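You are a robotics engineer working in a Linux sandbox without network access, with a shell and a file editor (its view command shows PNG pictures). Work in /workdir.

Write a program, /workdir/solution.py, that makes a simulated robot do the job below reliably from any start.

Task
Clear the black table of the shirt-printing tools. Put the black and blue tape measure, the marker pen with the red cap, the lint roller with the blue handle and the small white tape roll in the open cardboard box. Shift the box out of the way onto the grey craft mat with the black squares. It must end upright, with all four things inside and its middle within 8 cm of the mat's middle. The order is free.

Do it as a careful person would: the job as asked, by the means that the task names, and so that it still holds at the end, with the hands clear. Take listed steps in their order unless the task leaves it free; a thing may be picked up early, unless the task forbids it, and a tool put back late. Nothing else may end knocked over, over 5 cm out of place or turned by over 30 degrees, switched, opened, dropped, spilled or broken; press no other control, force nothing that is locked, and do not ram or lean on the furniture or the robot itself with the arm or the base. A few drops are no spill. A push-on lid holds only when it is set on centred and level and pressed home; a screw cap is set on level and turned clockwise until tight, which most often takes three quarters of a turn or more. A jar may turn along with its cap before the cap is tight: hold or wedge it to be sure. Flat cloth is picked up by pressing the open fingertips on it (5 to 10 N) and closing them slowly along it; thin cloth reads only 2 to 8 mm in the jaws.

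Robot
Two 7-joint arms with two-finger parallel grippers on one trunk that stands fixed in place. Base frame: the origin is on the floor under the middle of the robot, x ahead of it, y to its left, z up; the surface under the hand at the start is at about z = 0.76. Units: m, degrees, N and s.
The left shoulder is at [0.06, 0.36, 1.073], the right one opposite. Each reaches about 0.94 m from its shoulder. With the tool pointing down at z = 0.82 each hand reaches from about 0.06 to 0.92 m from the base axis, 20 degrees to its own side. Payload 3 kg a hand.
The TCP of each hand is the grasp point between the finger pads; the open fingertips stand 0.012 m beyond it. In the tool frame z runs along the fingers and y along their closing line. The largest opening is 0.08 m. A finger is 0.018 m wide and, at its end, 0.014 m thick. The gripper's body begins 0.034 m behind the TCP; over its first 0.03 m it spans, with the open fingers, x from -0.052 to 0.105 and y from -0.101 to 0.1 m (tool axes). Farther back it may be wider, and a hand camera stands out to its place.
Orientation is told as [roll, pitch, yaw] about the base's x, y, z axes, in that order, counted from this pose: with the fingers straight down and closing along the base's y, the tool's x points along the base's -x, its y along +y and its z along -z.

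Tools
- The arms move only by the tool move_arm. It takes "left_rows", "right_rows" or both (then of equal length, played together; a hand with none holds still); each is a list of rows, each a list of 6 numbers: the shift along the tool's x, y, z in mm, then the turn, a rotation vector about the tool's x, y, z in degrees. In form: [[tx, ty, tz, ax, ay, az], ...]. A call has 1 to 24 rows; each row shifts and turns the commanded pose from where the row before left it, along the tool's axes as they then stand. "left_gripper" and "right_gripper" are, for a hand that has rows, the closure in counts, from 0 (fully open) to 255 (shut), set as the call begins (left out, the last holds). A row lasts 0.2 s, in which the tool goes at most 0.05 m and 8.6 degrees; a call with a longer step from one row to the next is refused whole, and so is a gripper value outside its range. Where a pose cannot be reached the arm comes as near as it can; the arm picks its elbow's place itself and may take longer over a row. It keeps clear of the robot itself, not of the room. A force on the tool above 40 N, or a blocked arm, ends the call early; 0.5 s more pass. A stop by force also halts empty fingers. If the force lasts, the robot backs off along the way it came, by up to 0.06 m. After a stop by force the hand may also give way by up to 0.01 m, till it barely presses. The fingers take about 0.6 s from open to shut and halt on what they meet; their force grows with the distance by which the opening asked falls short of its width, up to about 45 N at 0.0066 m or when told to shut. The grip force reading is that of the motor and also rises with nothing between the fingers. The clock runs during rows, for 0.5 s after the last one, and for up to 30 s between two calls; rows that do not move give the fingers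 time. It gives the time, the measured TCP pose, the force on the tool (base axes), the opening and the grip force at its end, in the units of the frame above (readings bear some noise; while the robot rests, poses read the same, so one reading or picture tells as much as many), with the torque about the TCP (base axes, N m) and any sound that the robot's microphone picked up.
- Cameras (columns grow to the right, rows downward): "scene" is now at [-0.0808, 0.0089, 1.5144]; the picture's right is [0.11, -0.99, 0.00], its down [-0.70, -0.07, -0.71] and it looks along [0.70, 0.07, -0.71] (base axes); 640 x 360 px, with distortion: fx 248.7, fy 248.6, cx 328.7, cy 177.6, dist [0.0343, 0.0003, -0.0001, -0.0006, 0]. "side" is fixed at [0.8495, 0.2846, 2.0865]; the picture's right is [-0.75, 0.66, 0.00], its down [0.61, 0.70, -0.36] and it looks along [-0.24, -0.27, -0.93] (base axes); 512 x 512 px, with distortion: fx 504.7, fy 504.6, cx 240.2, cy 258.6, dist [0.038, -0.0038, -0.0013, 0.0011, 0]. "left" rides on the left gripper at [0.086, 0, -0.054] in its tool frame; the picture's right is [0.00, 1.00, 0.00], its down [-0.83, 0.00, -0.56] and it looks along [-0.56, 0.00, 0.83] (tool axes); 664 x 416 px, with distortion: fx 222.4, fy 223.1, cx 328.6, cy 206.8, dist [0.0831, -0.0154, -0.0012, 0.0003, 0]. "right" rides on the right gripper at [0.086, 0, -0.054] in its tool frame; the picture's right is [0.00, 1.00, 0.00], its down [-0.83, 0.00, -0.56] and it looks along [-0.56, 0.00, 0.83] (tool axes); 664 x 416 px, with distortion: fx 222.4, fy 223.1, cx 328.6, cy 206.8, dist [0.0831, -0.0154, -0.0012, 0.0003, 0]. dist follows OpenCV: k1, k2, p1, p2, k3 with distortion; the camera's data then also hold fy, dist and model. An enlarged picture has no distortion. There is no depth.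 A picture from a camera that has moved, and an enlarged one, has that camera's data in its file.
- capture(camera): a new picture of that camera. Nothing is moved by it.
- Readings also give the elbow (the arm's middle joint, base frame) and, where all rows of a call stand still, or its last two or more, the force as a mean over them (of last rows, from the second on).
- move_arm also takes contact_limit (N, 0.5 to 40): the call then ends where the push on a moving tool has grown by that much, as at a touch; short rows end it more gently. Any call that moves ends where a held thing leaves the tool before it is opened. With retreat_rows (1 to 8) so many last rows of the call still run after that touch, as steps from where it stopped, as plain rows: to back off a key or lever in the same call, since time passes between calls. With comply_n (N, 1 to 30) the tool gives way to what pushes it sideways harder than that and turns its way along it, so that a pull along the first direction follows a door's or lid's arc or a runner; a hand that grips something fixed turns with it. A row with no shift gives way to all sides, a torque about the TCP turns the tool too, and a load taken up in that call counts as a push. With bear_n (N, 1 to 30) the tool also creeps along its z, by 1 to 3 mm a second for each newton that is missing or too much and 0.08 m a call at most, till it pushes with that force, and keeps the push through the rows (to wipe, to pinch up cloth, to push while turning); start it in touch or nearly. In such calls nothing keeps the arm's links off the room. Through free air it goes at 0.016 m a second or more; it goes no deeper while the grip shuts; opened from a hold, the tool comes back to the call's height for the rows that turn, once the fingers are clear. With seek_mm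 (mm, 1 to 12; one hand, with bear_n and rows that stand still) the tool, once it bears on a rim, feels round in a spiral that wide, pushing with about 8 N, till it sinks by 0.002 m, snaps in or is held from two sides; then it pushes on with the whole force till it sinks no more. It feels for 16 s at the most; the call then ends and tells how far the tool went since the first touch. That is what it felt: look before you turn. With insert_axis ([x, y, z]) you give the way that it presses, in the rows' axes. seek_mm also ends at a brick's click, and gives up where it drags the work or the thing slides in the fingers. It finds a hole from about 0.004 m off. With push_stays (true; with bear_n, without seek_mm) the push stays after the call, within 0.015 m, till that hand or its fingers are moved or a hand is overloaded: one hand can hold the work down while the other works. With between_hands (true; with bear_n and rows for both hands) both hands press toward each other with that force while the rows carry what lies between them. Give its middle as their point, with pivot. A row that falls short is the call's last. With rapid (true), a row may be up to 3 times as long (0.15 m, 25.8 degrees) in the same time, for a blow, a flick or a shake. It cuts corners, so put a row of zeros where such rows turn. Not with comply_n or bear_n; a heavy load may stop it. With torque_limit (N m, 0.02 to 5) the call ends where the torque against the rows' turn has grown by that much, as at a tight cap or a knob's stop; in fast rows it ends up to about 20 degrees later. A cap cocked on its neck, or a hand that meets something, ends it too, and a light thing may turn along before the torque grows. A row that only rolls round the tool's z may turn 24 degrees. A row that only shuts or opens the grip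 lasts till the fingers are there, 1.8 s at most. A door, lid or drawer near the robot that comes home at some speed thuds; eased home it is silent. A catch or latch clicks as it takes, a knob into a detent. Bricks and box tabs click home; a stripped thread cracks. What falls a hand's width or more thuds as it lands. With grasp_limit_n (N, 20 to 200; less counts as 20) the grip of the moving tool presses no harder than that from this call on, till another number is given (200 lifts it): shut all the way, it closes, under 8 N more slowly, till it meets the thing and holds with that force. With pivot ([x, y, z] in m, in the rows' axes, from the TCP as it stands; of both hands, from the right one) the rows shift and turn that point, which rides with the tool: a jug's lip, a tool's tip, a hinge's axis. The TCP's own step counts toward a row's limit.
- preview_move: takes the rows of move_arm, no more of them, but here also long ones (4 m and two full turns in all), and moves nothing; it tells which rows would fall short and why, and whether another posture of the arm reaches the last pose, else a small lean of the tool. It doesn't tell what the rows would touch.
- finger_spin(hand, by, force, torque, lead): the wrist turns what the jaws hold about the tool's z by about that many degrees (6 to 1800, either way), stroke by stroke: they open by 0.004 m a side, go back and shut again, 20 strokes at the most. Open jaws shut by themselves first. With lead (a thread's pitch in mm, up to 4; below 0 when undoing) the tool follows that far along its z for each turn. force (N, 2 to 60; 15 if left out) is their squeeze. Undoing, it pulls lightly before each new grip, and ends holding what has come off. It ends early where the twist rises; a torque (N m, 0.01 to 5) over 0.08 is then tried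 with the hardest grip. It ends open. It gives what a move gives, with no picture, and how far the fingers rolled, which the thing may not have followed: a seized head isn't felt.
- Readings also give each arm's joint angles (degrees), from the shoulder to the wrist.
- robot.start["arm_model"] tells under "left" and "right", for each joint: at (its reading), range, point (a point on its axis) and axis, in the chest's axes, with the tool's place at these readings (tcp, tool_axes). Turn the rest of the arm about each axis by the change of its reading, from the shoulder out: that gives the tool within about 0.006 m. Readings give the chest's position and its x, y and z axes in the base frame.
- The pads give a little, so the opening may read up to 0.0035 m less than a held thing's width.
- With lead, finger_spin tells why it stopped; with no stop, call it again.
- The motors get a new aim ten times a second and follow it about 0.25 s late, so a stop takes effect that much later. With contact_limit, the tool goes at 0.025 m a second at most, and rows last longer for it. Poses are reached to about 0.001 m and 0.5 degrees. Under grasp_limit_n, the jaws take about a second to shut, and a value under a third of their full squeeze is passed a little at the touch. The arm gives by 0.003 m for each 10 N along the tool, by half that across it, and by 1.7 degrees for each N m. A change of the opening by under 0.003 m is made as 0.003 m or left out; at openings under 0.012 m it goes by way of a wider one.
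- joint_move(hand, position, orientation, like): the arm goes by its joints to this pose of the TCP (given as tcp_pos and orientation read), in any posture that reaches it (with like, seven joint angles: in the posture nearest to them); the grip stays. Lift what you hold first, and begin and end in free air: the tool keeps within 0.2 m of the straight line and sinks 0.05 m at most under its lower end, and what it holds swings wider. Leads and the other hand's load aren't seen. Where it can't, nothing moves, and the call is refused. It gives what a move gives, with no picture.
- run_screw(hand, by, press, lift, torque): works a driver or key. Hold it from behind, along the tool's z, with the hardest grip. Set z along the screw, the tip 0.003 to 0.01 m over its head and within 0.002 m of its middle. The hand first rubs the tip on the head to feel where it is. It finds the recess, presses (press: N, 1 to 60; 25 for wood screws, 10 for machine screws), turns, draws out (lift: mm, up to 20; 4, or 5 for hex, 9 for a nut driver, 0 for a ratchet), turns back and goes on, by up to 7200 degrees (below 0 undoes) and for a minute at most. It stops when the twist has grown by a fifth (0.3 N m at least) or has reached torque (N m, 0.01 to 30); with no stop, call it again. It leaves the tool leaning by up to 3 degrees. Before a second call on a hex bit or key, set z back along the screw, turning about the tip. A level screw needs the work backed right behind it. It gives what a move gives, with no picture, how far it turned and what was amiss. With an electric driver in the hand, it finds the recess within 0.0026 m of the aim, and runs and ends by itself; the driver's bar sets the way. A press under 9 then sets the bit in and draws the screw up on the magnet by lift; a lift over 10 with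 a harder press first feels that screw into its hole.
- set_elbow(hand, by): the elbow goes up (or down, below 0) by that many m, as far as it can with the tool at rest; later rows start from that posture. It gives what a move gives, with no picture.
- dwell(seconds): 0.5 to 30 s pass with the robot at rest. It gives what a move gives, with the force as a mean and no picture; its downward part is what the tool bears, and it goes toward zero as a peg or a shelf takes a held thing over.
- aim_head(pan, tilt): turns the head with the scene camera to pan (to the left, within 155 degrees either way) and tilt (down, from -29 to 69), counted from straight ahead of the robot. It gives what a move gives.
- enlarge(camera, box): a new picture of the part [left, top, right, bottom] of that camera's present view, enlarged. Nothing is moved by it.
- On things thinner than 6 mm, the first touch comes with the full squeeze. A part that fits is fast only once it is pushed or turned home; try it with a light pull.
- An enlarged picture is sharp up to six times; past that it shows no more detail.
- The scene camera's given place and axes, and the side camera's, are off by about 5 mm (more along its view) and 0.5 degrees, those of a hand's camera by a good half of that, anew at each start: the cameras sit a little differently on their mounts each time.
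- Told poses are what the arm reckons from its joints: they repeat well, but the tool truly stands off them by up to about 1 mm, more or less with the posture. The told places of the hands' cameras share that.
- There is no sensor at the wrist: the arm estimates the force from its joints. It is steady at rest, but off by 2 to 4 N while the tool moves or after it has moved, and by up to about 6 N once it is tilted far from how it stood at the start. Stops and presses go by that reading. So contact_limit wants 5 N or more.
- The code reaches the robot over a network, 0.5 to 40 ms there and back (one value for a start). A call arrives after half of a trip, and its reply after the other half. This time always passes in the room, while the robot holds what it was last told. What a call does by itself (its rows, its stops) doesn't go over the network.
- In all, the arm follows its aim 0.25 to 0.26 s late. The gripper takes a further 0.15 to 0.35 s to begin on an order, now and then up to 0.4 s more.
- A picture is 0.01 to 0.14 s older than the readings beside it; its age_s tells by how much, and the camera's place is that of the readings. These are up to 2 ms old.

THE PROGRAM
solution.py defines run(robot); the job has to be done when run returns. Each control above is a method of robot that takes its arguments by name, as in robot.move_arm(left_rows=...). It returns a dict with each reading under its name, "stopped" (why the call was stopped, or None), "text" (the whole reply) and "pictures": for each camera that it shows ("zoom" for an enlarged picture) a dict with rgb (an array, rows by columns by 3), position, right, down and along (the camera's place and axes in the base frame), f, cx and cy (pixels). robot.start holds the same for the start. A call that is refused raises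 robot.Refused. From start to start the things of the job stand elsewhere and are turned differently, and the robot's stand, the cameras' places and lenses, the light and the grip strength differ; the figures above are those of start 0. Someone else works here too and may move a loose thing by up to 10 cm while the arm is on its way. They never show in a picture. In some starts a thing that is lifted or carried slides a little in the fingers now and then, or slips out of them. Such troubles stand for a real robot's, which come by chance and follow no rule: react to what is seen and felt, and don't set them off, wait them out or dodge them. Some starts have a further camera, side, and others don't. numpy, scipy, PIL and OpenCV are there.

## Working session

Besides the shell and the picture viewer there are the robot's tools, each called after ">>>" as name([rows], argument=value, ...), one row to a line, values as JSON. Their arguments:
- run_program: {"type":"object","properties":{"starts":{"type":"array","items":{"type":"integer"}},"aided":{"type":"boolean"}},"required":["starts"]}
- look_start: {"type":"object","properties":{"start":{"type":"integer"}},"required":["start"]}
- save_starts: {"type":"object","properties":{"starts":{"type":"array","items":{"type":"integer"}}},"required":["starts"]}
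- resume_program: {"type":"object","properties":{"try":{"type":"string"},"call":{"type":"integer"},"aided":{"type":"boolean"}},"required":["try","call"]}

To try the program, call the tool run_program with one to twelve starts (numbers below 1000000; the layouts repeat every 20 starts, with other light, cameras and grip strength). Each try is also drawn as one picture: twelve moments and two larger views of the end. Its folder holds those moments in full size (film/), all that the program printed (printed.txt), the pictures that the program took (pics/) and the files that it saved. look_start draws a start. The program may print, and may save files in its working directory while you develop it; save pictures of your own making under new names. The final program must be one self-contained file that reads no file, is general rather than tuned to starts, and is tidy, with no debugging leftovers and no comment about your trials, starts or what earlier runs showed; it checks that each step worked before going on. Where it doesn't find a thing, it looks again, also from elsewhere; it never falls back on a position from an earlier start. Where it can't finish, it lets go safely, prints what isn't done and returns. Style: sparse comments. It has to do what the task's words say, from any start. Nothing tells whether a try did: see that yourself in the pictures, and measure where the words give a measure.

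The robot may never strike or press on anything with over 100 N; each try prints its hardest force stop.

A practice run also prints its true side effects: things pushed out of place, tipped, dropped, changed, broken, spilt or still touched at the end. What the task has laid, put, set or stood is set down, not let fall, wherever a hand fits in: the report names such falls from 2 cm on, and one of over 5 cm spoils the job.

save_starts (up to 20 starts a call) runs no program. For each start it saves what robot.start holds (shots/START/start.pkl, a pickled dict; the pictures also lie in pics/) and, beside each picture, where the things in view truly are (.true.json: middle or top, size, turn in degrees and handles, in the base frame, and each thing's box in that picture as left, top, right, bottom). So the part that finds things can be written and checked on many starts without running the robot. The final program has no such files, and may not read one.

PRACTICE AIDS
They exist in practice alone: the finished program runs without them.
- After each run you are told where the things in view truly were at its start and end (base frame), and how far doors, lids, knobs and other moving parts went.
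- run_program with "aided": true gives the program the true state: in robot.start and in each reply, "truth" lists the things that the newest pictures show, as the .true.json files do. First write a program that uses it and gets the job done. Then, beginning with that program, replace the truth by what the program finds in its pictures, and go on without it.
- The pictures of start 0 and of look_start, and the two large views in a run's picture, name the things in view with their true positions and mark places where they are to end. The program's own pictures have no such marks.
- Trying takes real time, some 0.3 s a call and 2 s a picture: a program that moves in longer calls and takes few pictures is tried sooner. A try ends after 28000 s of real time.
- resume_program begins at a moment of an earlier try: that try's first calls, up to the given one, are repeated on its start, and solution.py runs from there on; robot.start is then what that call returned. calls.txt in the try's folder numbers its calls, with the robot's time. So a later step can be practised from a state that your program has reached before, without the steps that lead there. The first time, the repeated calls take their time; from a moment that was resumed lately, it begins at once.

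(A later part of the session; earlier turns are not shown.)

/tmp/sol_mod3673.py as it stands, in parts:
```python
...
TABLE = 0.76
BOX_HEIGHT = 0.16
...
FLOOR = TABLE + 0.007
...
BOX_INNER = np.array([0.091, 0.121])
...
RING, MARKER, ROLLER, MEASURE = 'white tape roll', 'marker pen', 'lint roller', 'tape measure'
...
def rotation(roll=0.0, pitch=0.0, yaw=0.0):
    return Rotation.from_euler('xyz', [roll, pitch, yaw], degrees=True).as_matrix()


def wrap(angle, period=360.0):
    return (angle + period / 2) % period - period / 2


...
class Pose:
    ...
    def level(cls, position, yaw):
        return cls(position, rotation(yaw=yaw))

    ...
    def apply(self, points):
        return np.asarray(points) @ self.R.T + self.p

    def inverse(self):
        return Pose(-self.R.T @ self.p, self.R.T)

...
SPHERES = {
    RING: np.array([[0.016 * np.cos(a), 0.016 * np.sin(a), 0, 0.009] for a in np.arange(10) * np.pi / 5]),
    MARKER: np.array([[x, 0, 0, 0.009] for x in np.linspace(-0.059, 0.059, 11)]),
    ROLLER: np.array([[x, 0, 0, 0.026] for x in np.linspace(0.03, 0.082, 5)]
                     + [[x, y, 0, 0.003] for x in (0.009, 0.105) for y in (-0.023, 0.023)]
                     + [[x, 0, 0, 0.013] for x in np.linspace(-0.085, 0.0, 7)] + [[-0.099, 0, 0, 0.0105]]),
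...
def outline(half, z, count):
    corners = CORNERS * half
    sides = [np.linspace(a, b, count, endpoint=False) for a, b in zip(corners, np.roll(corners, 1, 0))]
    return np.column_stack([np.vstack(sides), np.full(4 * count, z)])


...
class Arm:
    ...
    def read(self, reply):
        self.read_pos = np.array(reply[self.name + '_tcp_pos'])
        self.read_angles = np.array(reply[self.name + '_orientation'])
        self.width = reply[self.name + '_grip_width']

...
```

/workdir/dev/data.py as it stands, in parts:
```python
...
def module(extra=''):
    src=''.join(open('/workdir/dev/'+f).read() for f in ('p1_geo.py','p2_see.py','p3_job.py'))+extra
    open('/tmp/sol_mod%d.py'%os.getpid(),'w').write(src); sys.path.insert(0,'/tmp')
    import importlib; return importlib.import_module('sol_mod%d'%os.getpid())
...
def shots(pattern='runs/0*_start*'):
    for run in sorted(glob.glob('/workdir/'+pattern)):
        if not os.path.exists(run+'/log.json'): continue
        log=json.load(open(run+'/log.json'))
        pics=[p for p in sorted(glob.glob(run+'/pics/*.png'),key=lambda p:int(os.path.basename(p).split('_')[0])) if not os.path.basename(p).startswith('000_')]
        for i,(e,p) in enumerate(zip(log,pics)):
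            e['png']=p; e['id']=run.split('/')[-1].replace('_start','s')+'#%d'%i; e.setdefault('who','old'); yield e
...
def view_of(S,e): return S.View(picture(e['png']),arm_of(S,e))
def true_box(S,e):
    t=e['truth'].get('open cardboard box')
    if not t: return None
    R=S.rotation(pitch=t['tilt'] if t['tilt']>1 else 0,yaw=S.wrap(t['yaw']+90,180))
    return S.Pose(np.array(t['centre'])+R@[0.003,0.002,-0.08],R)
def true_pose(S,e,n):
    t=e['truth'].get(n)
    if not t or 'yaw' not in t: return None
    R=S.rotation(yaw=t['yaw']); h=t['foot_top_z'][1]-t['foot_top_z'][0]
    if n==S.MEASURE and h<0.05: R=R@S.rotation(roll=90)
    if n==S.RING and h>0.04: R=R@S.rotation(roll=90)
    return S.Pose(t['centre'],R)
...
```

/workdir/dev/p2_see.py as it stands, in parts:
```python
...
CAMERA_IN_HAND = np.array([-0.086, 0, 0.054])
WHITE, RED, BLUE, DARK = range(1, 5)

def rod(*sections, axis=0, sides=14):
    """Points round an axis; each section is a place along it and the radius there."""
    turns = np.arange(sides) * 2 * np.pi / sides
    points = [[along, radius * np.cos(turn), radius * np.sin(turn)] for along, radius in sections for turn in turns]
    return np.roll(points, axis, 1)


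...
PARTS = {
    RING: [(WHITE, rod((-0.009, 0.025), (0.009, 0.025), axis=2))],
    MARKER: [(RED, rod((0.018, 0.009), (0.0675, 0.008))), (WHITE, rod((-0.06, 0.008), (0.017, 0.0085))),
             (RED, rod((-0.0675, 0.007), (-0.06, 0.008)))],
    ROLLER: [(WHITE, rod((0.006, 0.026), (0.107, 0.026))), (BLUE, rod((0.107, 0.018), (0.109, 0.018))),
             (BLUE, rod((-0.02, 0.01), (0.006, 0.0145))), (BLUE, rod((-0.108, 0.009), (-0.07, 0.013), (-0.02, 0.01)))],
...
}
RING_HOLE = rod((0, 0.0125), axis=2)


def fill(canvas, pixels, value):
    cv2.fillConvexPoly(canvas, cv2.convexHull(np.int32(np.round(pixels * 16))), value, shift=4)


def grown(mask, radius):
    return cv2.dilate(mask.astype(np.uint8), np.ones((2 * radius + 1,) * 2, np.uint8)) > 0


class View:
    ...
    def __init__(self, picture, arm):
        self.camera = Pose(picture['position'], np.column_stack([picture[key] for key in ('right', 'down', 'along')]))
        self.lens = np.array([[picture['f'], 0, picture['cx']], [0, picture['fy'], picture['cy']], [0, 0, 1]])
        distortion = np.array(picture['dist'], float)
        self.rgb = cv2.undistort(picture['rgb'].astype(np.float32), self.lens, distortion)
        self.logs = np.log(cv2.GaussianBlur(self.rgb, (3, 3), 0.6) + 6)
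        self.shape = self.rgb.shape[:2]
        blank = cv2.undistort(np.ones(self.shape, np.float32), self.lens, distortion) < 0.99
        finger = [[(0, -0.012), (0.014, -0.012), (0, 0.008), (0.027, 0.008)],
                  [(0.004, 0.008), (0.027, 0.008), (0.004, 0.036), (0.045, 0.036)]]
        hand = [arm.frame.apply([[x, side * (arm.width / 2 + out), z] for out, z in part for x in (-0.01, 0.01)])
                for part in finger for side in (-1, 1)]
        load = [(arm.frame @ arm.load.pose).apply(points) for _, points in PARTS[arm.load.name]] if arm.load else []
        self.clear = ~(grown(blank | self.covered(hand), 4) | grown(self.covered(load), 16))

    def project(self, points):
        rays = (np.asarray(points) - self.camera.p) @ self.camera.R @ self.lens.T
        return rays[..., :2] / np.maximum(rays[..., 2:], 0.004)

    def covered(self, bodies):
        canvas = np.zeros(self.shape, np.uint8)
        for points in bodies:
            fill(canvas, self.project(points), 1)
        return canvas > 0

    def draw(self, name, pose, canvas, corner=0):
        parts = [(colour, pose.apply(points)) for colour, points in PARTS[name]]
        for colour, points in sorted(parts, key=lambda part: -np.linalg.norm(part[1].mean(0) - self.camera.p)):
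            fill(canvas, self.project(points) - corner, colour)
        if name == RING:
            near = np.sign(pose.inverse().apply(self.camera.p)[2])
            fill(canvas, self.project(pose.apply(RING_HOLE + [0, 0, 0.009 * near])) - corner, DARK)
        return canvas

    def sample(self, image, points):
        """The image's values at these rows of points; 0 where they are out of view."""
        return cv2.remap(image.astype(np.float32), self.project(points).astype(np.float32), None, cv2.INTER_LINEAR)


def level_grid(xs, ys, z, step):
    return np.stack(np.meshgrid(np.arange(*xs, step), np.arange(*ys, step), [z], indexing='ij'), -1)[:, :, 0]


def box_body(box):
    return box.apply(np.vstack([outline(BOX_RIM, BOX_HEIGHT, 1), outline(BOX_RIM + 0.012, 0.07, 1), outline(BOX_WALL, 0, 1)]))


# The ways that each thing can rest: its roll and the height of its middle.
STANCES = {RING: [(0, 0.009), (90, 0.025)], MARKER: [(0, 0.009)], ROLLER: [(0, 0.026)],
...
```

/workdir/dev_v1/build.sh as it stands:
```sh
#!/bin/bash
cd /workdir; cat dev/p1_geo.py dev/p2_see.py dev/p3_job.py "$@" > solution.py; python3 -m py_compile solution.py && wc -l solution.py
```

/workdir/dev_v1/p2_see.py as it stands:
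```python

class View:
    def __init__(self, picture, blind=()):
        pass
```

View /workdir/pics/m.png

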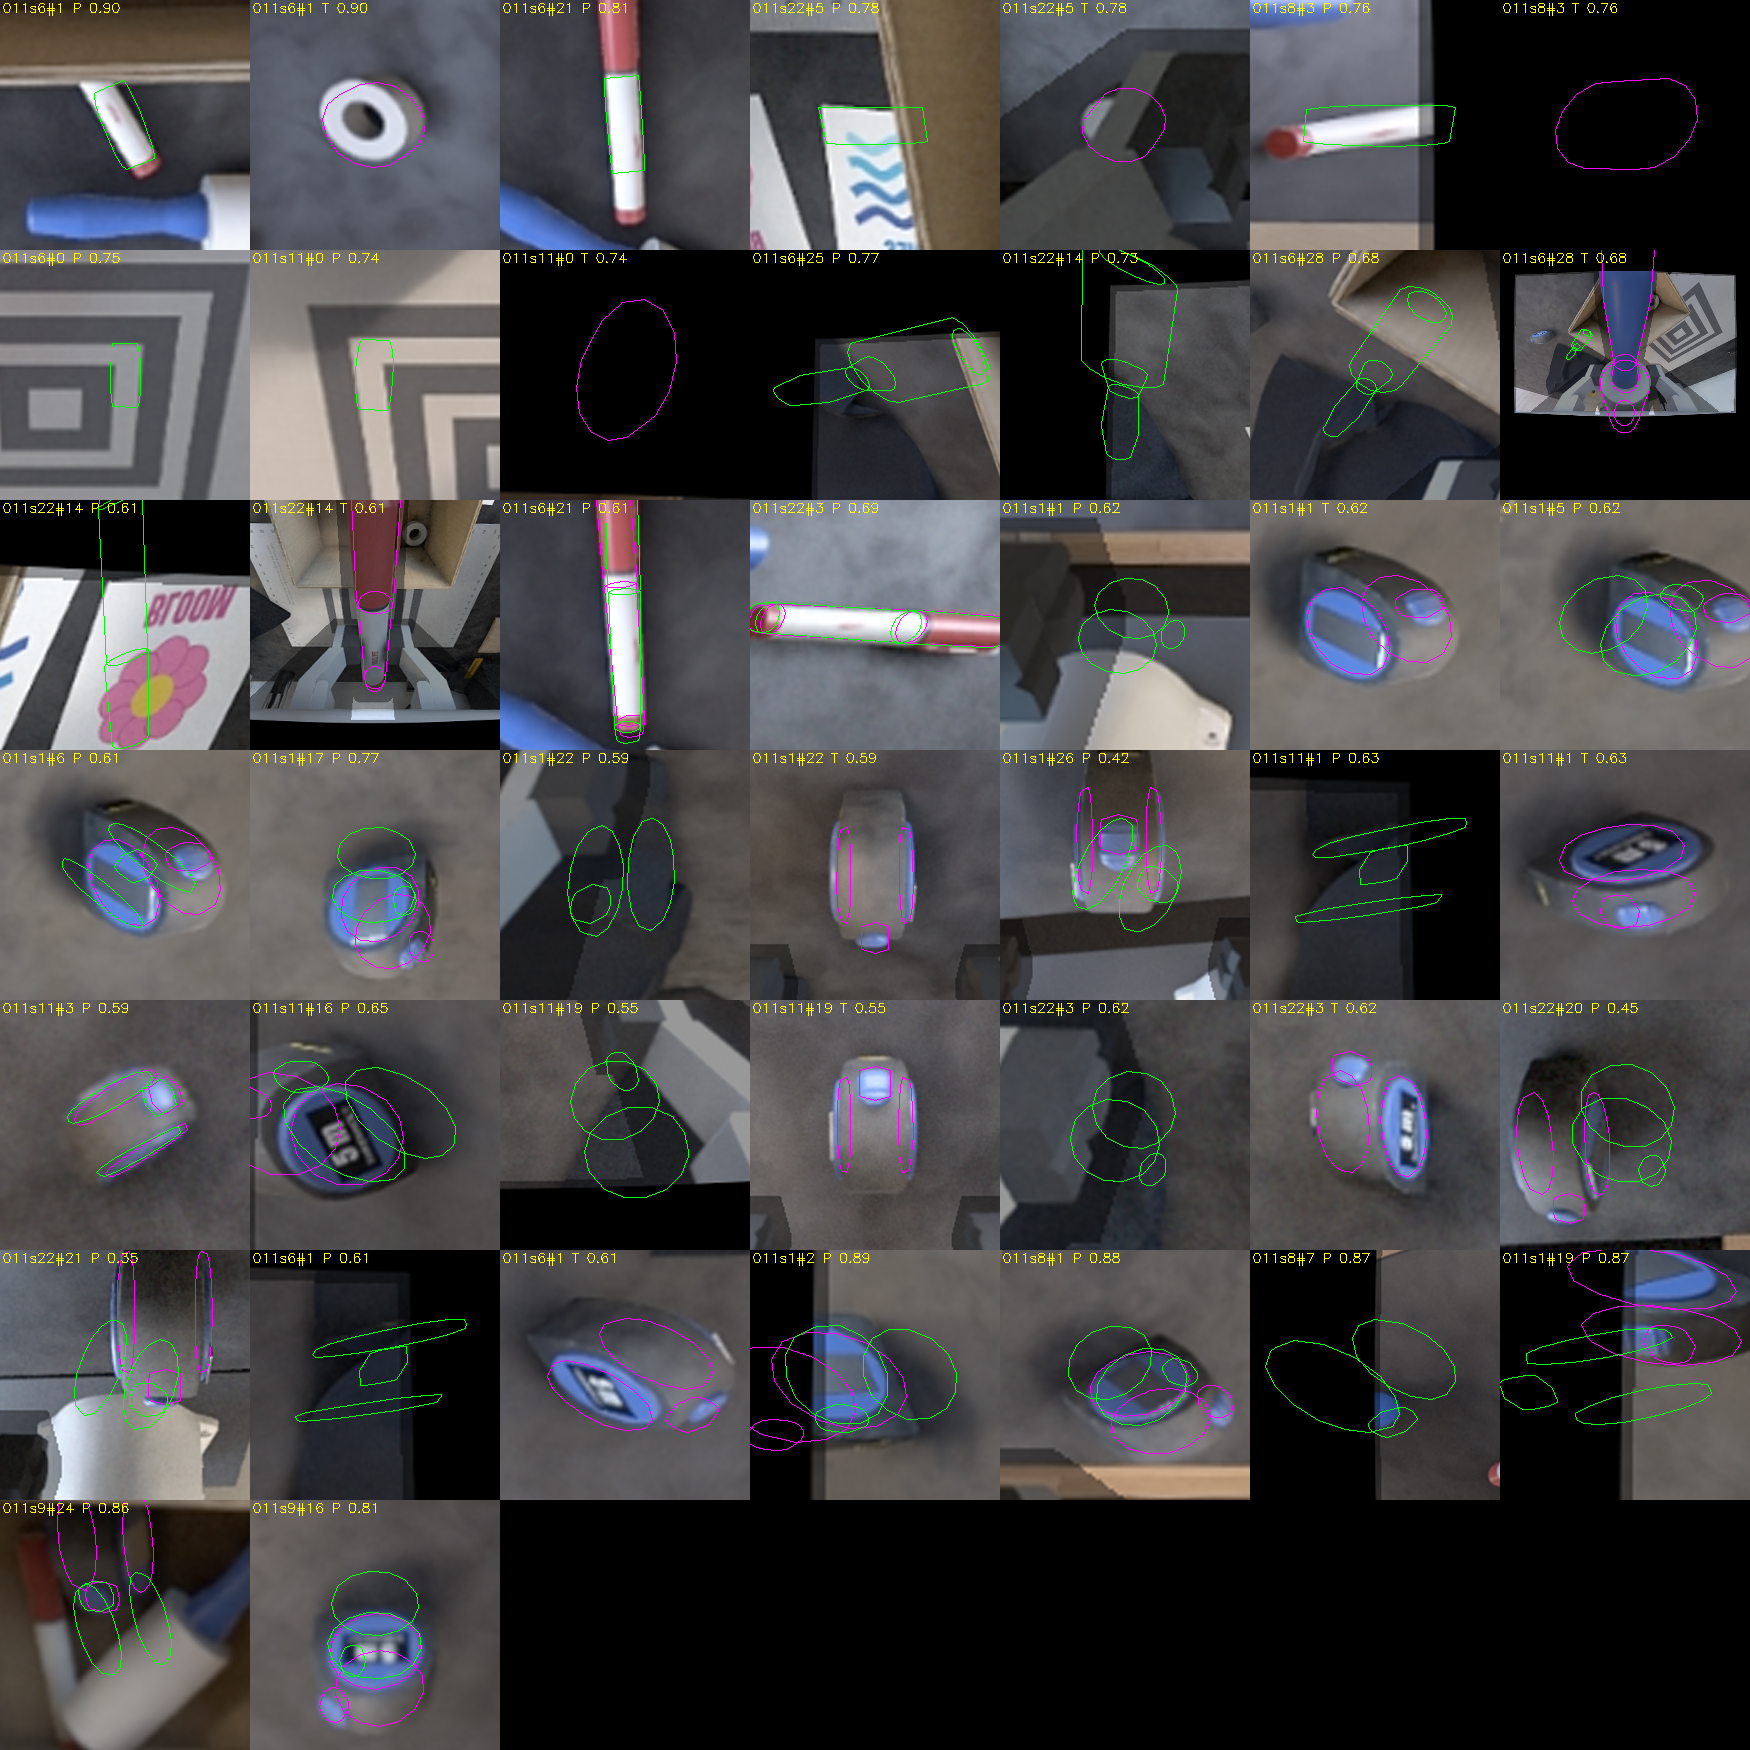

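```bash
cd /workdir && python3 - <<'E'
s=open('dev/p2_see.py').read()
i=s.index("# The ways that each thing can rest")
s=s[:i]+'''# The ways that each thing can rest, the usual one first: its roll, the height of its middle, the span of yaws that differ.
STANCES = {RING: [(0, 0.009, 1), (90, 0.025, 180)], MARKER: [(0, 0.009, 360)], ROLLER: [(0, 0.026, 360)],
           MEASURE: [(0, 0.033, 360), (90, 0.018, 360), (-90, 0.018, 360)]}
# The patch that gives a thing away: its colour, its place along the thing, and its inner and outer radius.
CLUES = {RING: (WHITE, 0, 0.011, 0.024), MARKER: (RED, 0.043, 0, 0.014), ROLLER: (BLUE, -0.05, 0, 0.025),
         MEASURE: (BLUE, 0, 0, 0.025)}
LEAST_CONTRAST = {WHITE: 0.45, RED: 0.3, BLUE: 0.25}
LEAST_LIKENESS = {RING: 0.75, MARKER: 0.7, ROLLER: 0.7, MEASURE: 0.6}
PAD = 40


class Ground:
    """The table, or the box's floor, as far as one view shows it."""

    def __init__(self, view, box, inside, cast):
        self.view, self.box, self.inside = view, box, inside
        self.z = FLOOR if inside else TABLE
        if inside:
            self.shown = view.clear & view.covered([box.apply(outline(BOX_INNER, BOX_HEIGHT, 1))])
        else:
            self.shown = view.clear & ~grown(view.covered([box_body(box)]), 2)
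        red, green, blue = np.moveaxis(view.logs - cast, 2, 0)
        self.tints = {WHITE: np.minimum(np.minimum(red, green), blue),
                      RED: np.clip(np.minimum(red, red + blue - green) - green, 0.1, 0.7),
                      BLUE: np.clip(blue - (red + green) / 2, -0.2 if inside else 0.05, 0.7)}

    def bears(self, points):
        local = np.abs(self.box.inverse().apply(points)[..., :2])
        in_sight = np.linalg.norm(points - self.view.camera.p, axis=-1) < 1.9 * (self.view.camera.p[2] - self.z)
        return in_sight & (np.all(local < BOX_INNER, -1) == self.inside)

    def resting(self, stance, x, y, yaw):
        return Pose((x, y, self.z + stance[1]), rotation(stance[0], 0, yaw))

    def drawing(self, name, pose):
        """The window of the view round the thing in this pose, its colours drawn there, and the window's margin."""
        view = self.view
        pixels = view.project(pose.apply(np.vstack([points for _, points in PARTS[name]])))
        margin = int(np.clip(0.012 * view.lens[0, 0] / np.linalg.norm(pose.p - view.camera.p), 5, 14))
        low = np.clip(pixels.min(0) - margin, 0, np.array(view.shape[::-1]) - 2).astype(int)
        high = np.clip(pixels.max(0) + margin, low + 2, view.shape[::-1]).astype(int)
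        drawn = view.draw(name, pose, np.zeros((high - low)[::-1], np.uint8), low)
        return np.s_[low[1]:high[1], low[0]:high[0]], drawn, margin

    def likeness(self, name, pose):
        """How well the colours of the thing in this pose go with those in the view; at most 1."""
        window, drawn, margin = self.drawing(name, pose)
        counted = grown(drawn, margin) & self.shown[window]
        fits = []
        for colour in {colour for colour, _ in PARTS[name]} - {DARK}:
            part = cv2.GaussianBlur((drawn == colour).astype(np.float32), (5, 5), 1)
            expected, found = part[counted], self.tints[colour][window][counted]
            if expected.sum() < max(0.4 * part.sum(), 20) or expected.std() < 0.05:
                return 0.0
            contrast = np.mean((expected - expected.mean()) * found) / expected.var()
            fits.append(contrast * expected.std() / (found.std() + 1e-3) * np.clip(contrast / LEAST_CONTRAST[colour], 0, 1))
        return float(np.mean(fits) + min(fits)) / 2

    def clues(self, name, count=4, step=0.004):
        """The places that look most like the thing's telling patch."""
        colour, _, inner, outer = CLUES[name]
        grid = level_grid((0.2, 1.15), (-0.65, 0.8), self.z + STANCES[name][0][1] + 0.006, step)
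        shown = self.view.sample(self.shown, grid)
        tint = self.view.sample(self.tints[colour] * self.shown, grid)
        radius = np.linalg.norm(level_grid((-0.048, 0.05), (-0.048, 0.05), 0, step), axis=2)

        def mean(kernel):
            return cv2.filter2D(tint, -1, np.float32(kernel)) / (cv2.filter2D(shown, -1, np.float32(kernel)) + 0.01)

        rest = mean((radius > outer + 0.004) & (radius < outer + 0.02))
        if inner:
            rest = np.maximum(rest, mean(radius < inner))
        strength = (mean((radius >= inner) & (radius <= outer)) - rest) * (shown > 0.5) * self.bears(grid)
        peaks = (strength == cv2.dilate(strength, np.ones((13, 13)))) & (strength > LEAST_CONTRAST[colour] / 15)
        return grid[peaks][np.argsort(-strength[peaks])[:count]]

    def aligned(self, name, stance, yaw, clue, tint):
        """The x, y and yaw of the thing when it is shifted to where its telling colour is strongest near the clue."""
        colour, along = CLUES[name][:2]
        pose = self.resting(stance, *(clue - along * rotation(yaw=yaw)[:, 0])[:2], yaw)
        (rows, cols), drawn, margin = self.drawing(name, pose)
        reach = min(3 * margin, PAD)
        near = tint[rows.start + PAD - reach:rows.stop + PAD + reach, cols.start + PAD - reach:cols.stop + PAD + reach]
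        shift = np.subtract(cv2.minMaxLoc(cv2.matchTemplate(near, np.float32(drawn == colour), cv2.TM_CCOEFF))[3], reach)
        return (*(pose.p + self.view.on_level(self.view.project(clue) + shift, clue[2]) - clue)[:2], yaw)

    def refined(self, name, stance, start):
        """The best likeness and pose near the start; a thing that is largely hidden or rests oddly counts for less."""
        steps = np.array([0.004, 0.004, 10])
        simplex = np.vstack([np.zeros(3), np.eye(3)]) + np.divide(start, steps)
        best = minimize(lambda x: -self.likeness(name, self.resting(stance, *(x * steps))), simplex[0], method='Nelder-Mead',
                        options={'initial_simplex': simplex, 'xatol': 0.1, 'fatol': 0.002, 'maxfev': 120})
        pose = self.resting(stance, *(best.x * steps))
        share = self.view.sample(self.shown, pose.apply([SPHERES[name][:, :3]])).mean()
        trust = min(share / LEAST_SHARE[name], 1) * (1 if stance == STANCES[name][0] else 0.92)
        return -best.fun * trust * self.bears(pose.p), pose

    def find(self, name):
        """The best likeness and pose of the thing on this ground."""
        results, clues, tint = [(0.0, None)], self.clues(name), self.tints[CLUES[name][0]]
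        if len(clues):
            plain = np.median(tint[self.shown])
            tint = np.pad(np.where(self.shown, tint, plain), PAD, constant_values=plain).astype(np.float32)
        for stance in STANCES[name]:
            starts = [self.aligned(name, stance, yaw, clue, tint) for clue in clues for yaw in range(0, stance[2], 15)]
            rated = sorted((self.likeness(name, self.resting(stance, *start)), start) for start in starts)
            results += [self.refined(name, stance, start) for likeness, start in rated[-3:] if likeness > 0.25]
        return max(results, key=lambda result: result[0])
LEAST_SHARE = {RING: 0.9, MARKER: 0.6, ROLLER: 0.6, MEASURE: 0.9}


def see_things(view, names, box):
    """The poses of those of the named things that the view shows, on the table or in the box."""
    table = view.clear & ~view.covered([box_body(box)]) & (view.rgb.max(2) < 110)
    cast = np.median((view.logs - view.logs[..., 1:2])[table], 0) if table.sum() > 5000 else 0
    grounds = [Ground(view, box, inside, cast) for inside in (False, True)]
    seen = {}
    for name in (ROLLER, MARKER, RING, MEASURE):
        likeness, pose = max((ground.find(name) for ground in grounds), key=lambda result: result[0])
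        SCORES[name] = likeness, pose
        if likeness > LEAST_LIKENESS[name]:
            seen[name] = pose
            for ground in grounds:
                ground.shown &= ~grown(view.draw(name, pose, np.zeros(view.shape, np.uint8)), 2)
    return {name: seen[name] for name in names if name in seen}
SCORES = {}
'''
s=s.replace('''    def covered(self, bodies):''','''    def on_level(self, pixel, z):
        ray = self.camera.R @ np.linalg.solve(self.lens, [*pixel, 1])
        return self.camera.p + ray * (z - self.camera.p[2]) / min(ray[2], -0.05)

    def covered(self, bodies):''')
open('dev/p2_see.py','w').write(s)
E
time python3 dev/t_things.py 'runs/011_start*' && python3 dev/r_things.py 1
```

```text
time [1.46 2.1  2.41]
== white tape roll
 table 34 located 32 accepted 31 score [0.74 0.76 0.84 0.92] d [5.   6.55 7.26] yaw [0. 0. 0.]
    missed [('011s22#1', 0.66, 5, 43), ('011s6#1', 0.84, 327, 40), ('011s6#5', 0.74, 6, 49)]
 inbox 61 located 61 accepted 58 score [0.63 0.7  0.8  0.85] d [2.46 6.3  7.41] yaw [0. 0. 0.]
  false [('011s6#1', 0.84, 327, 0, 1.0, '', 'stance'), ('011s1#0', 0.76, 448, 0, 0.0, '', 'stance'), ('011s8#0', 0.75, 602, 0, 0.0, '', 'stance'), ('011s6#17', 0.75, 227, 0, 0, '', 'stance'), ('011s11#8', 0.72, 229, 0, 0, '', 'stance'), ('011s8#3', 0.72, 156, 0, 0.0, '', 'stance'), ('011s6#0', 0.71, 551, 0, 0.0, '', 'stance'), ('011s9#18', 0.71, 269, 0, 0.2, 'in', 'stance'), ('011s1#19', 0.7, 266, 0, 0.2, 'in', 'stance'), ('011s11#18', 0.7, 548, 0, 0.0, 'in', 'stance')]
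== marker pen
 table 44 located 44 accepted 44 score [0.72 0.76 0.82 0.88] d [ 4.95  8.67 10.18] yaw [0.52 1.2  2.25]
    missed []
 inbox 52 located 52 accepted 50 score [0.41 0.67 0.8  0.88] d [3.44 5.82 9.87] yaw [0.89 1.55 5.18]
  false [('011s22#14', 0.63, 297, 151, 0, '', ''), ('011s6#1', 0.5, 36, 178, 0.5, '', ''), ('011s8#1', 0.5, 101, 173, 0.5, '', ''), ('011s8#3', 0.46, 34, 179, 0.6, '', ''), ('011s9#1', 0.45, 305, 133, 0.1, '', ''), ('011s6#4', 0.45, 38, 178, 0.7, '', ''), ('011s8#4', 0.37, 41, 180, 0.5, '', ''), ('011s22#4', 0.34, 41, 178, 0.4, '', ''), ('011s22#0', 0.33, 306, 22, 0.0, '', ''), ('011s9#2', 0.33, 43, 178, 0.5, '', '')]
== lint roller
 table 54 located 54 accepted 54 score [0.79 0.8  0.82 0.89] d [ 5.48  8.71 11.77] yaw [0.64 1.26 1.83]
    missed []
 inbox 46 located 46 accepted 46 score [0.82 0.83 0.85 0.9 ] d [ 3.45  6.05 10.76] yaw [0.33 0.81 1.63]
  false [('011s1#16', 0.65, 673, 74, 0.0, '', ''), ('011s6#18', 0.64, 421, 176, 0.0, '', ''), ('011s11#13', 0.63, 586, 145, 0.0, '', ''), ('011s1#19', 0.63, 363, 137, 0, '', ''), ('011s1#15', 0.62, 677, 74, 0.0, '', ''), ('011s1#11', 0.6, 714, 10, 0.0, '', ''), ('011s11#12', 0.59, 596, 148, 0.0, '', ''), ('011s6#25', 0.59, 519, 170, 0.0, '', ''), ('011s6#17', 0.59, 422, 176, 0.0, '', ''), ('011s22#14', 0.59, 441, 132, 0.0, '', '')]
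== tape measure
 table 48 located 43 accepted 42 score [0.58 0.61 0.68 0.8 ] d [ 5.3   8.69 10.45] yaw [ 2.17  8.22 19.5 ]
    missed [('011s1#22', 0.57, 193, 30), ('011s11#3', 0.58, 3, 8), ('011s11#19', 0.38, 4, 9), ('011s22#21', 0.43, 39, 44), ('011s8#1', 0.82, 13, 42), ('011s8#19', 0.25, 13, 30)]
 inbox 31 located 28 accepted 28 score [0.6  0.62 0.69 0.79] d [ 3.56  5.29 10.03] yaw [0.99 3.07 5.26]
  false [('011s1#2', 0.83, 15, 13, 0.4, '', 'stance'), ('011s8#1', 0.82, 13, 73, 1.0, '', 'stance'), ('011s8#4', 0.75, 23, 69, 0.7, '', ''), ('011s22#18', 0.7, 44, 46, 0.2, '', 'stance'), ('011s22#19', 0.69, 44, 56, 0.1, '', 'stance'), ('011s1#26', 0.68, 10, 16, 1.0, '', ''), ('011s6#31', 0.67, 9, 19, 1.0, '', ''), ('011s6#9', 0.67, 468, 66, 0.7, '', ''), ('011s6#15', 0.67, 462, 75, 0.1, '', ''), ('011s6#6', 0.67, 464, 67, 0.7, '', '')]
real	2m23.060s
user	4m40.923s
sys	0m1.263s
```

```bash
cd /workdir && python3 dev/v_things.py ring 011s22#1 011s6#5 011s6#17 roller 011s1#16 011s6#18 011s11#13 011s1#19 measure 011s1#22 011s11#3 011s11#19 011s22#21 011s8#1 011s8#19 011s8#4 011s1#26 011s6#31 011s6#9 011s22#18
```

```text
(no output)
```

View /workdir/pics/m.png

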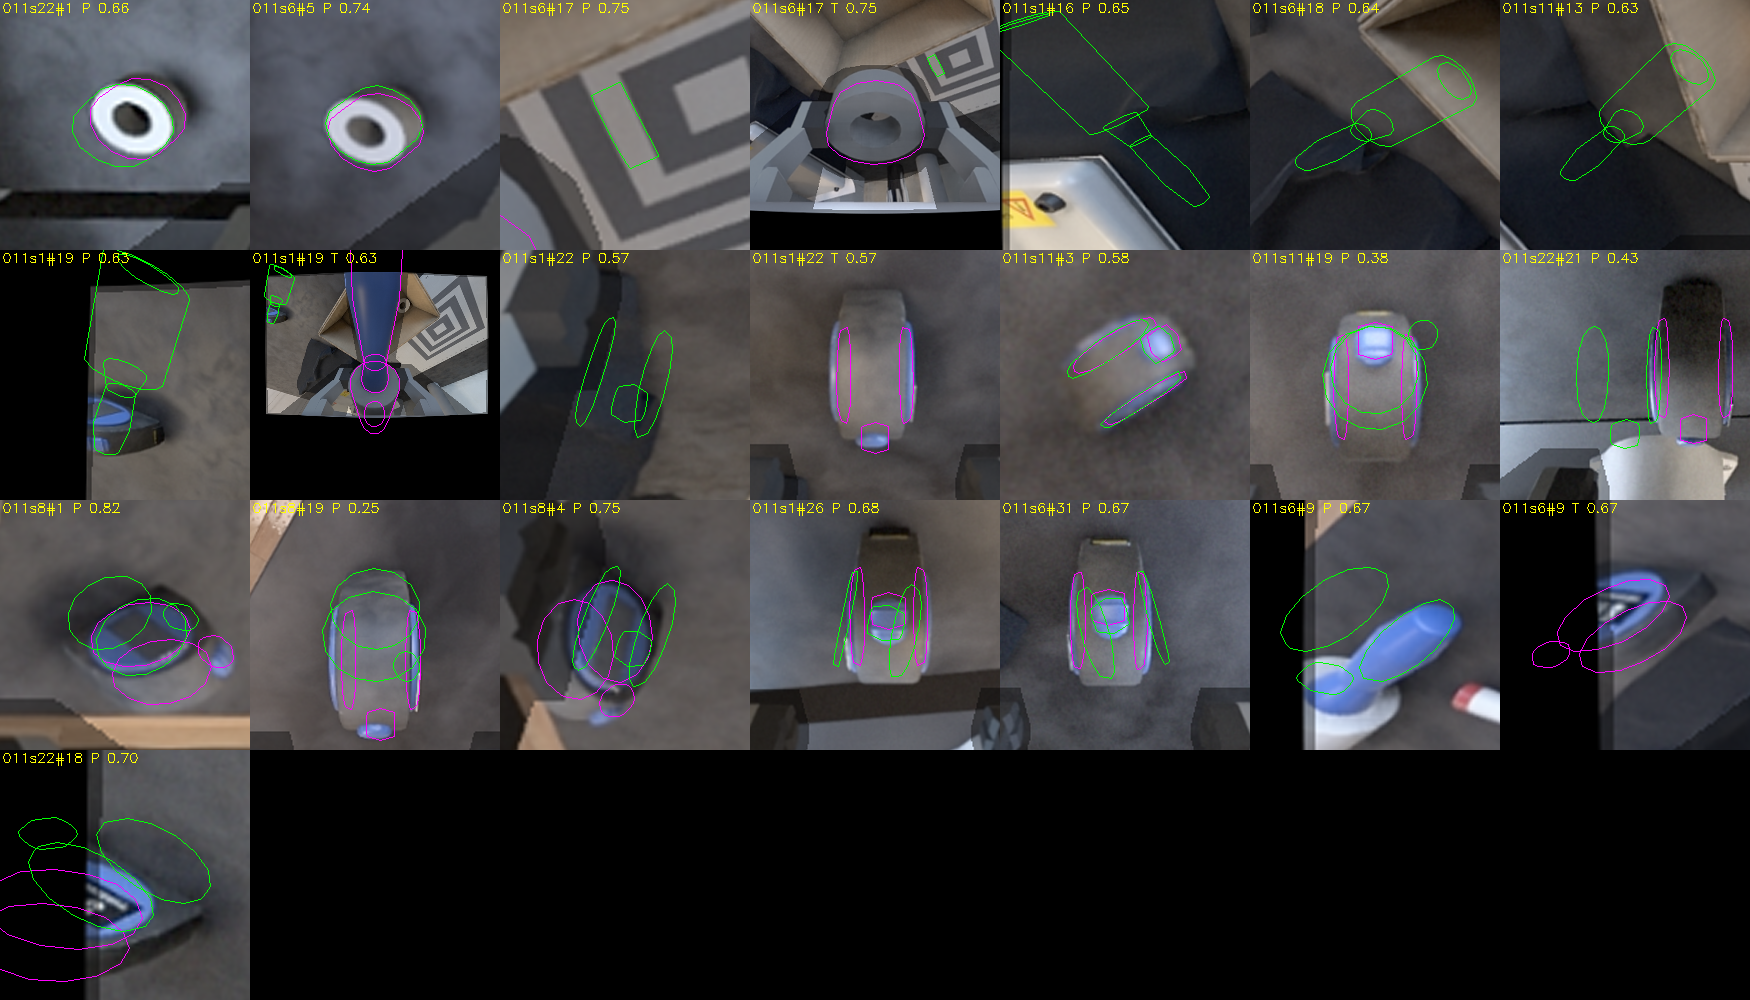

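```bash
cd /workdir && python3 - <<'E'
s=open('dev/p2_see.py').read()
def rep(a,b):
    global s
    assert s.count(a)==1,(a,s.count(a)); s=s.replace(a,b)
rep("WHITE, RED, BLUE, DARK = range(1, 5)","WHITE, RED, BLUE, GREY, DARK = range(1, 6)")
rep("""    RING: [(WHITE, rod((-0.009, 0.025), (0.009, 0.025), axis=2))],
""","""    RING: [(GREY, rod((-0.009, 0.025), (0.009, 0.025), axis=2)), (WHITE, rod((0.009, 0.025), axis=2)),
           (DARK, rod((0.0091, 0.0125), axis=2))],
""")
rep("RING_HOLE = rod((0, 0.0125), axis=2)\n",'''

def part_order(points, eye):
    """Sorts the parts of a thing from behind its middle to before it."""
    middle = points.mean(0)
    return np.linalg.norm(middle) * (1 if eye @ middle > (points @ middle).min() else -1)
''')
i=s.index("        parts = [(colour, pose.apply(points))"); j=s.index("        return canvas\n\n    def sample")
s=s[:i]+'''        eye = pose.inverse().apply(self.camera.p)
        for colour, points in sorted(PARTS[name], key=lambda part: part_order(part[1], eye)):
            fill(canvas, self.project(pose.apply(points)) - corner, colour)
'''+s[j:]
rep("RING: [(0, 0.009, 1), (90, 0.025, 180)]","RING: [(0, 0.009, 1)]")
rep("        self.logs = np.log(cv2.GaussianBlur(self.rgb, (3, 3), 0.6) + 6)\n","")
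rep("        red, green, blue = np.moveaxis(view.logs - cast, 2, 0)\n        self.tints = {WHITE: np.minimum(np.minimum(red, green), blue),\n",
"""        rgb = cv2.GaussianBlur(view.rgb, (3, 3), 0.6) * (dark.mean() / dark)
        red, green, blue = np.moveaxis(np.log(rgb + (6 if inside else 15)), 2, 0)
        self.tints = {WHITE: np.maximum(np.minimum(np.minimum(red, green), blue), 0 if inside else np.log(dark.mean() + 15)),
""")
rep("inside, cast):","inside, dark):")
rep("    cast = np.median((view.logs - view.logs[..., 1:2])[table], 0) if table.sum() > 5000 else 0\n","    dark = np.median(view.rgb[table], 0) + 1 if table.sum() > 5000 else np.full(3, 40.0)\n")
rep("inside, cast) for","inside, dark) for")
rep("- {DARK}:","& set(self.tints):")
rep("part = cv2.GaussianBlur((drawn == colour).astype(np.float32), (5, 5), 1)","part = cv2.GaussianBlur(np.float32((drawn == colour) + 0.5 * (drawn == GREY)), (5, 5), 1)")
open('dev/p2_see.py','w').write(s)
E
time python3 dev/t_things.py 'runs/011_start*' && python3 dev/r_things.py 1
```

```text
time [1.4  2.01 2.58]
== white tape roll
 table 34 located 34 accepted 34 score [0.87 0.89 0.93 0.97] d [4.29 6.68 7.33] yaw [0. 0. 0.]
    missed []
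 inbox 61 located 61 accepted 59 score [0.66 0.73 0.81 0.87] d [2.46 5.8  8.09] yaw [0. 0. 0.]
  false [('011s8#0', 0.62, 628, 0, 0.0, '', ''), ('011s11#0', 0.61, 472, 0, 0.0, '', ''), ('011s22#0', 0.59, 679, 0, 0.0, '', ''), ('011s9#0', 0.58, 686, 0, 0.0, '', ''), ('011s9#3', 0.52, 256, 0, 0.0, '', ''), ('011s6#30', 0.49, 283, 0, 0.0, 'in', ''), ('011s9#21', 0.49, 411, 0, 0.0, 'in', ''), ('011s1#14', 0.49, 548, 0, 0.0, 'in', ''), ('011s11#19', 0.48, 536, 0, 0.0, 'in', ''), ('011s9#10', 0.47, 273, 0, 0.0, 'in', '')]
== marker pen
 table 44 located 44 accepted 44 score [0.75 0.84 0.87 0.92] d [ 4.79  8.93 10.51] yaw [0.48 1.67 2.69]
    missed []
 inbox 52 located 52 accepted 50 score [0.43 0.68 0.8  0.88] d [3.56 5.9  9.92] yaw [0.84 1.49 5.18]
  false [('011s22#14', 0.63, 298, 149, 0, '', ''), ('011s8#1', 0.54, 98, 173, 0.5, '', ''), ('011s9#1', 0.5, 306, 132, 0.1, '', ''), ('011s6#1', 0.48, 36, 178, 0.5, '', ''), ('011s8#3', 0.46, 35, 180, 0.6, '', ''), ('011s6#4', 0.42, 36, 178, 0.7, '', ''), ('011s8#4', 0.36, 41, 179, 0.5, '', ''), ('011s22#4', 0.35, 42, 179, 0.4, '', ''), ('011s22#0', 0.33, 306, 22, 0.0, '', ''), ('011s9#2', 0.32, 44, 178, 0.5, '', '')]
== lint roller
 table 54 located 54 accepted 54 score [0.84 0.85 0.87 0.92] d [ 5.66  8.97 11.54] yaw [0.46 1.19 2.15]
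    missed []
 inbox 46 located 46 accepted 46 score [0.83 0.83 0.85 0.9 ] d [ 3.51  5.92 10.92] yaw [0.3  0.92 1.99]
  false [('011s6#24', 0.54, 424, 170, 0.0, '', ''), ('011s6#25', 0.52, 423, 171, 0.0, '', ''), ('011s1#16', 0.44, 428, 179, 0.0, '', ''), ('011s1#0', 0.43, 777, 0, 0.0, '', ''), ('011s9#6', 0.42, 131, 133, 0.9, '', ''), ('011s1#11', 0.39, 717, 12, 0.0, '', ''), ('011s9#0', 0.37, 781, 0, 0.0, '', ''), ('011s6#9', 0.37, 145, 141, 0.6, '', ''), ('011s9#15', 0.37, 760, 6, 0.0, '', ''), ('011s22#14', 0.37, 443, 123, 0.0, '', '')]
== tape measure
 table 48 located 45 accepted 44 score [0.5  0.67 0.78 0.84] d [ 4.65  8.48 11.43] yaw [ 1.72  4.21 12.45]
    missed [('011s1#22', 0.5, 34, 30), ('011s22#21', 0.39, 39, 44), ('011s8#1', 0.83, 14, 42), ('011s8#19', 0.5, 3, 30)]
 inbox 31 located 31 accepted 31 score [0.66 0.74 0.81 0.87] d [ 3.54  5.2  10.1 ] yaw [1.18 2.98 3.66]
  false [('011s1#2', 0.86, 15, 13, 0.4, '', 'stance'), ('011s8#1', 0.83, 14, 72, 1.0, '', 'stance'), ('011s8#5', 0.77, 21, 85, 0.3, '', ''), ('011s22#18', 0.71, 45, 47, 0.2, '', 'stance'), ('011s6#9', 0.68, 468, 62, 0.7, '', ''), ('011s6#6', 0.67, 464, 64, 0.7, '', ''), ('011s9#6', 0.67, 330, 61, 0.6, '', ''), ('011s6#15', 0.66, 461, 63, 0.1, '', ''), ('011s1#9', 0.66, 46, 66, 0.3, '', ''), ('011s1#19', 0.65, 29, 48, 0.7, '', 'stance')]
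real	2m15.277s
user	4m24.440s
sys	0m1.649s
```

```bash
cd /workdir && cat > dev/v_tint.py <<'E'
import sys; sys.path.insert(0,'/workdir/dev')
from data import *
S=module(); E={e['id']:e for e in shots()}; out=[]
key=dict(ring=S.RING,marker=S.MARKER,roller=S.ROLLER,measure=S.MEASURE); n=key[sys.argv[1]]
for a in sys.argv[2:]:
    e=E[a]; v=view_of(S,e); box=true_box(S,e) or S.Pose.level((2,2,.76),0); T=true_pose(S,e,n)
    table=v.clear&~v.covered([S.box_body(box)])&(v.rgb.max(2)<110); dark=np.median(v.rgb[table],0)+1
    g=S.Ground(v,box,False,dark); sc,P=g.refined(n,S.STANCES[n][0],(*T.p[:2],T.yaw))
    w,d,m=g.drawing(n,P); col=S.CLUES[n][0]; t=g.tints[col][w]
    pal=np.uint8([[0,0,0],[255,255,255],[0,0,255],[255,0,0],[128,128,128],[40,40,40]])
    ims=[np.clip(v.rgb[w][...,::-1]*1.5,0,255).astype(np.uint8),cv2.cvtColor(np.uint8(np.clip((t-t.min())*400,0,255)),cv2.COLOR_GRAY2BGR),pal[d]]
    z=330/max(d.shape); ims=[cv2.resize(i,None,fx=z,fy=z,interpolation=cv2.INTER_NEAREST) for i in ims]
    c=np.zeros((3*335,240,3),np.uint8)
    for k,i in enumerate(ims): i=i[:335,:240]; c[k*335:k*335+i.shape[0],:i.shape[1]]=i
    cv2.putText(c,'%s %.2f'%(a,sc),(2,12),0,0.45,(0,255,255)); out.append(c); print(a,dark,round(sc,2),(P.p-T.p).round(4),round(S.wrap(P.yaw-T.yaw),1),[ (np.linalg.norm((c_-T.p)[:2])*1000).round() for c_ in g.clues(n)])
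cv2.imwrite('/workdir/pics/m.png',np.hstack(out))
E
python3 dev/v_tint.py measure 011s1#22 011s22#21 011s8#19 011s11#19 011s1#26 011s6#31 010s5#19 011s11#3
```

```text
011s1#22 [60.708496 56.5      55.38672 ] 0.59 [-0.0011 -0.0015  0.    ] 1.7 [np.float64(199.0), np.float64(25.0), np.float64(62.0), np.float64(160.0)]
011s22#21 [58.81836  56.76367  55.921875] 0.72 [-0.0025  0.0026  0.    ] -1.9 [np.float64(68.0), np.float64(43.0), np.float64(112.0), np.float64(99.0)]
011s8#19 [44.791016 41.240234 42.48828 ] 0.53 [-0.0004 -0.0031  0.    ] 0.4 [np.float64(18.0), np.float64(66.0), np.float64(186.0)]
011s11#19 [60.84375  56.609375 56.601562] 0.76 [ 0.0004 -0.0013  0.    ] 1.3 [np.float64(10.0), np.float64(169.0), np.float64(259.0)]
011s1#26 [70.51953 69.16992 69.05859] 0.78 [-0.0054  0.003   0.    ] -2.5 [np.float64(12.0), np.float64(166.0), np.float64(229.0), np.float64(152.0)]
011s6#31 [47.984375 47.28125  50.96875 ] 0.81 [0.0018 0.0032 0.    ] 0.2 [np.float64(14.0), np.float64(126.0), np.float64(68.0), np.float64(161.0)]
010s5#19 [40.84375  40.98633  43.996094] 0.83 [0.0005 0.0009 0.    ] -0.6 [np.float64(17.0), np.float64(233.0)]
011s11#3 [53.422363 48.789062 47.44922 ] 0.87 [ 0.0027 -0.0041  0.    ] 3.8 [np.float64(374.0), np.float64(7.0), np.float64(228.0), np.float64(230.0)]
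```

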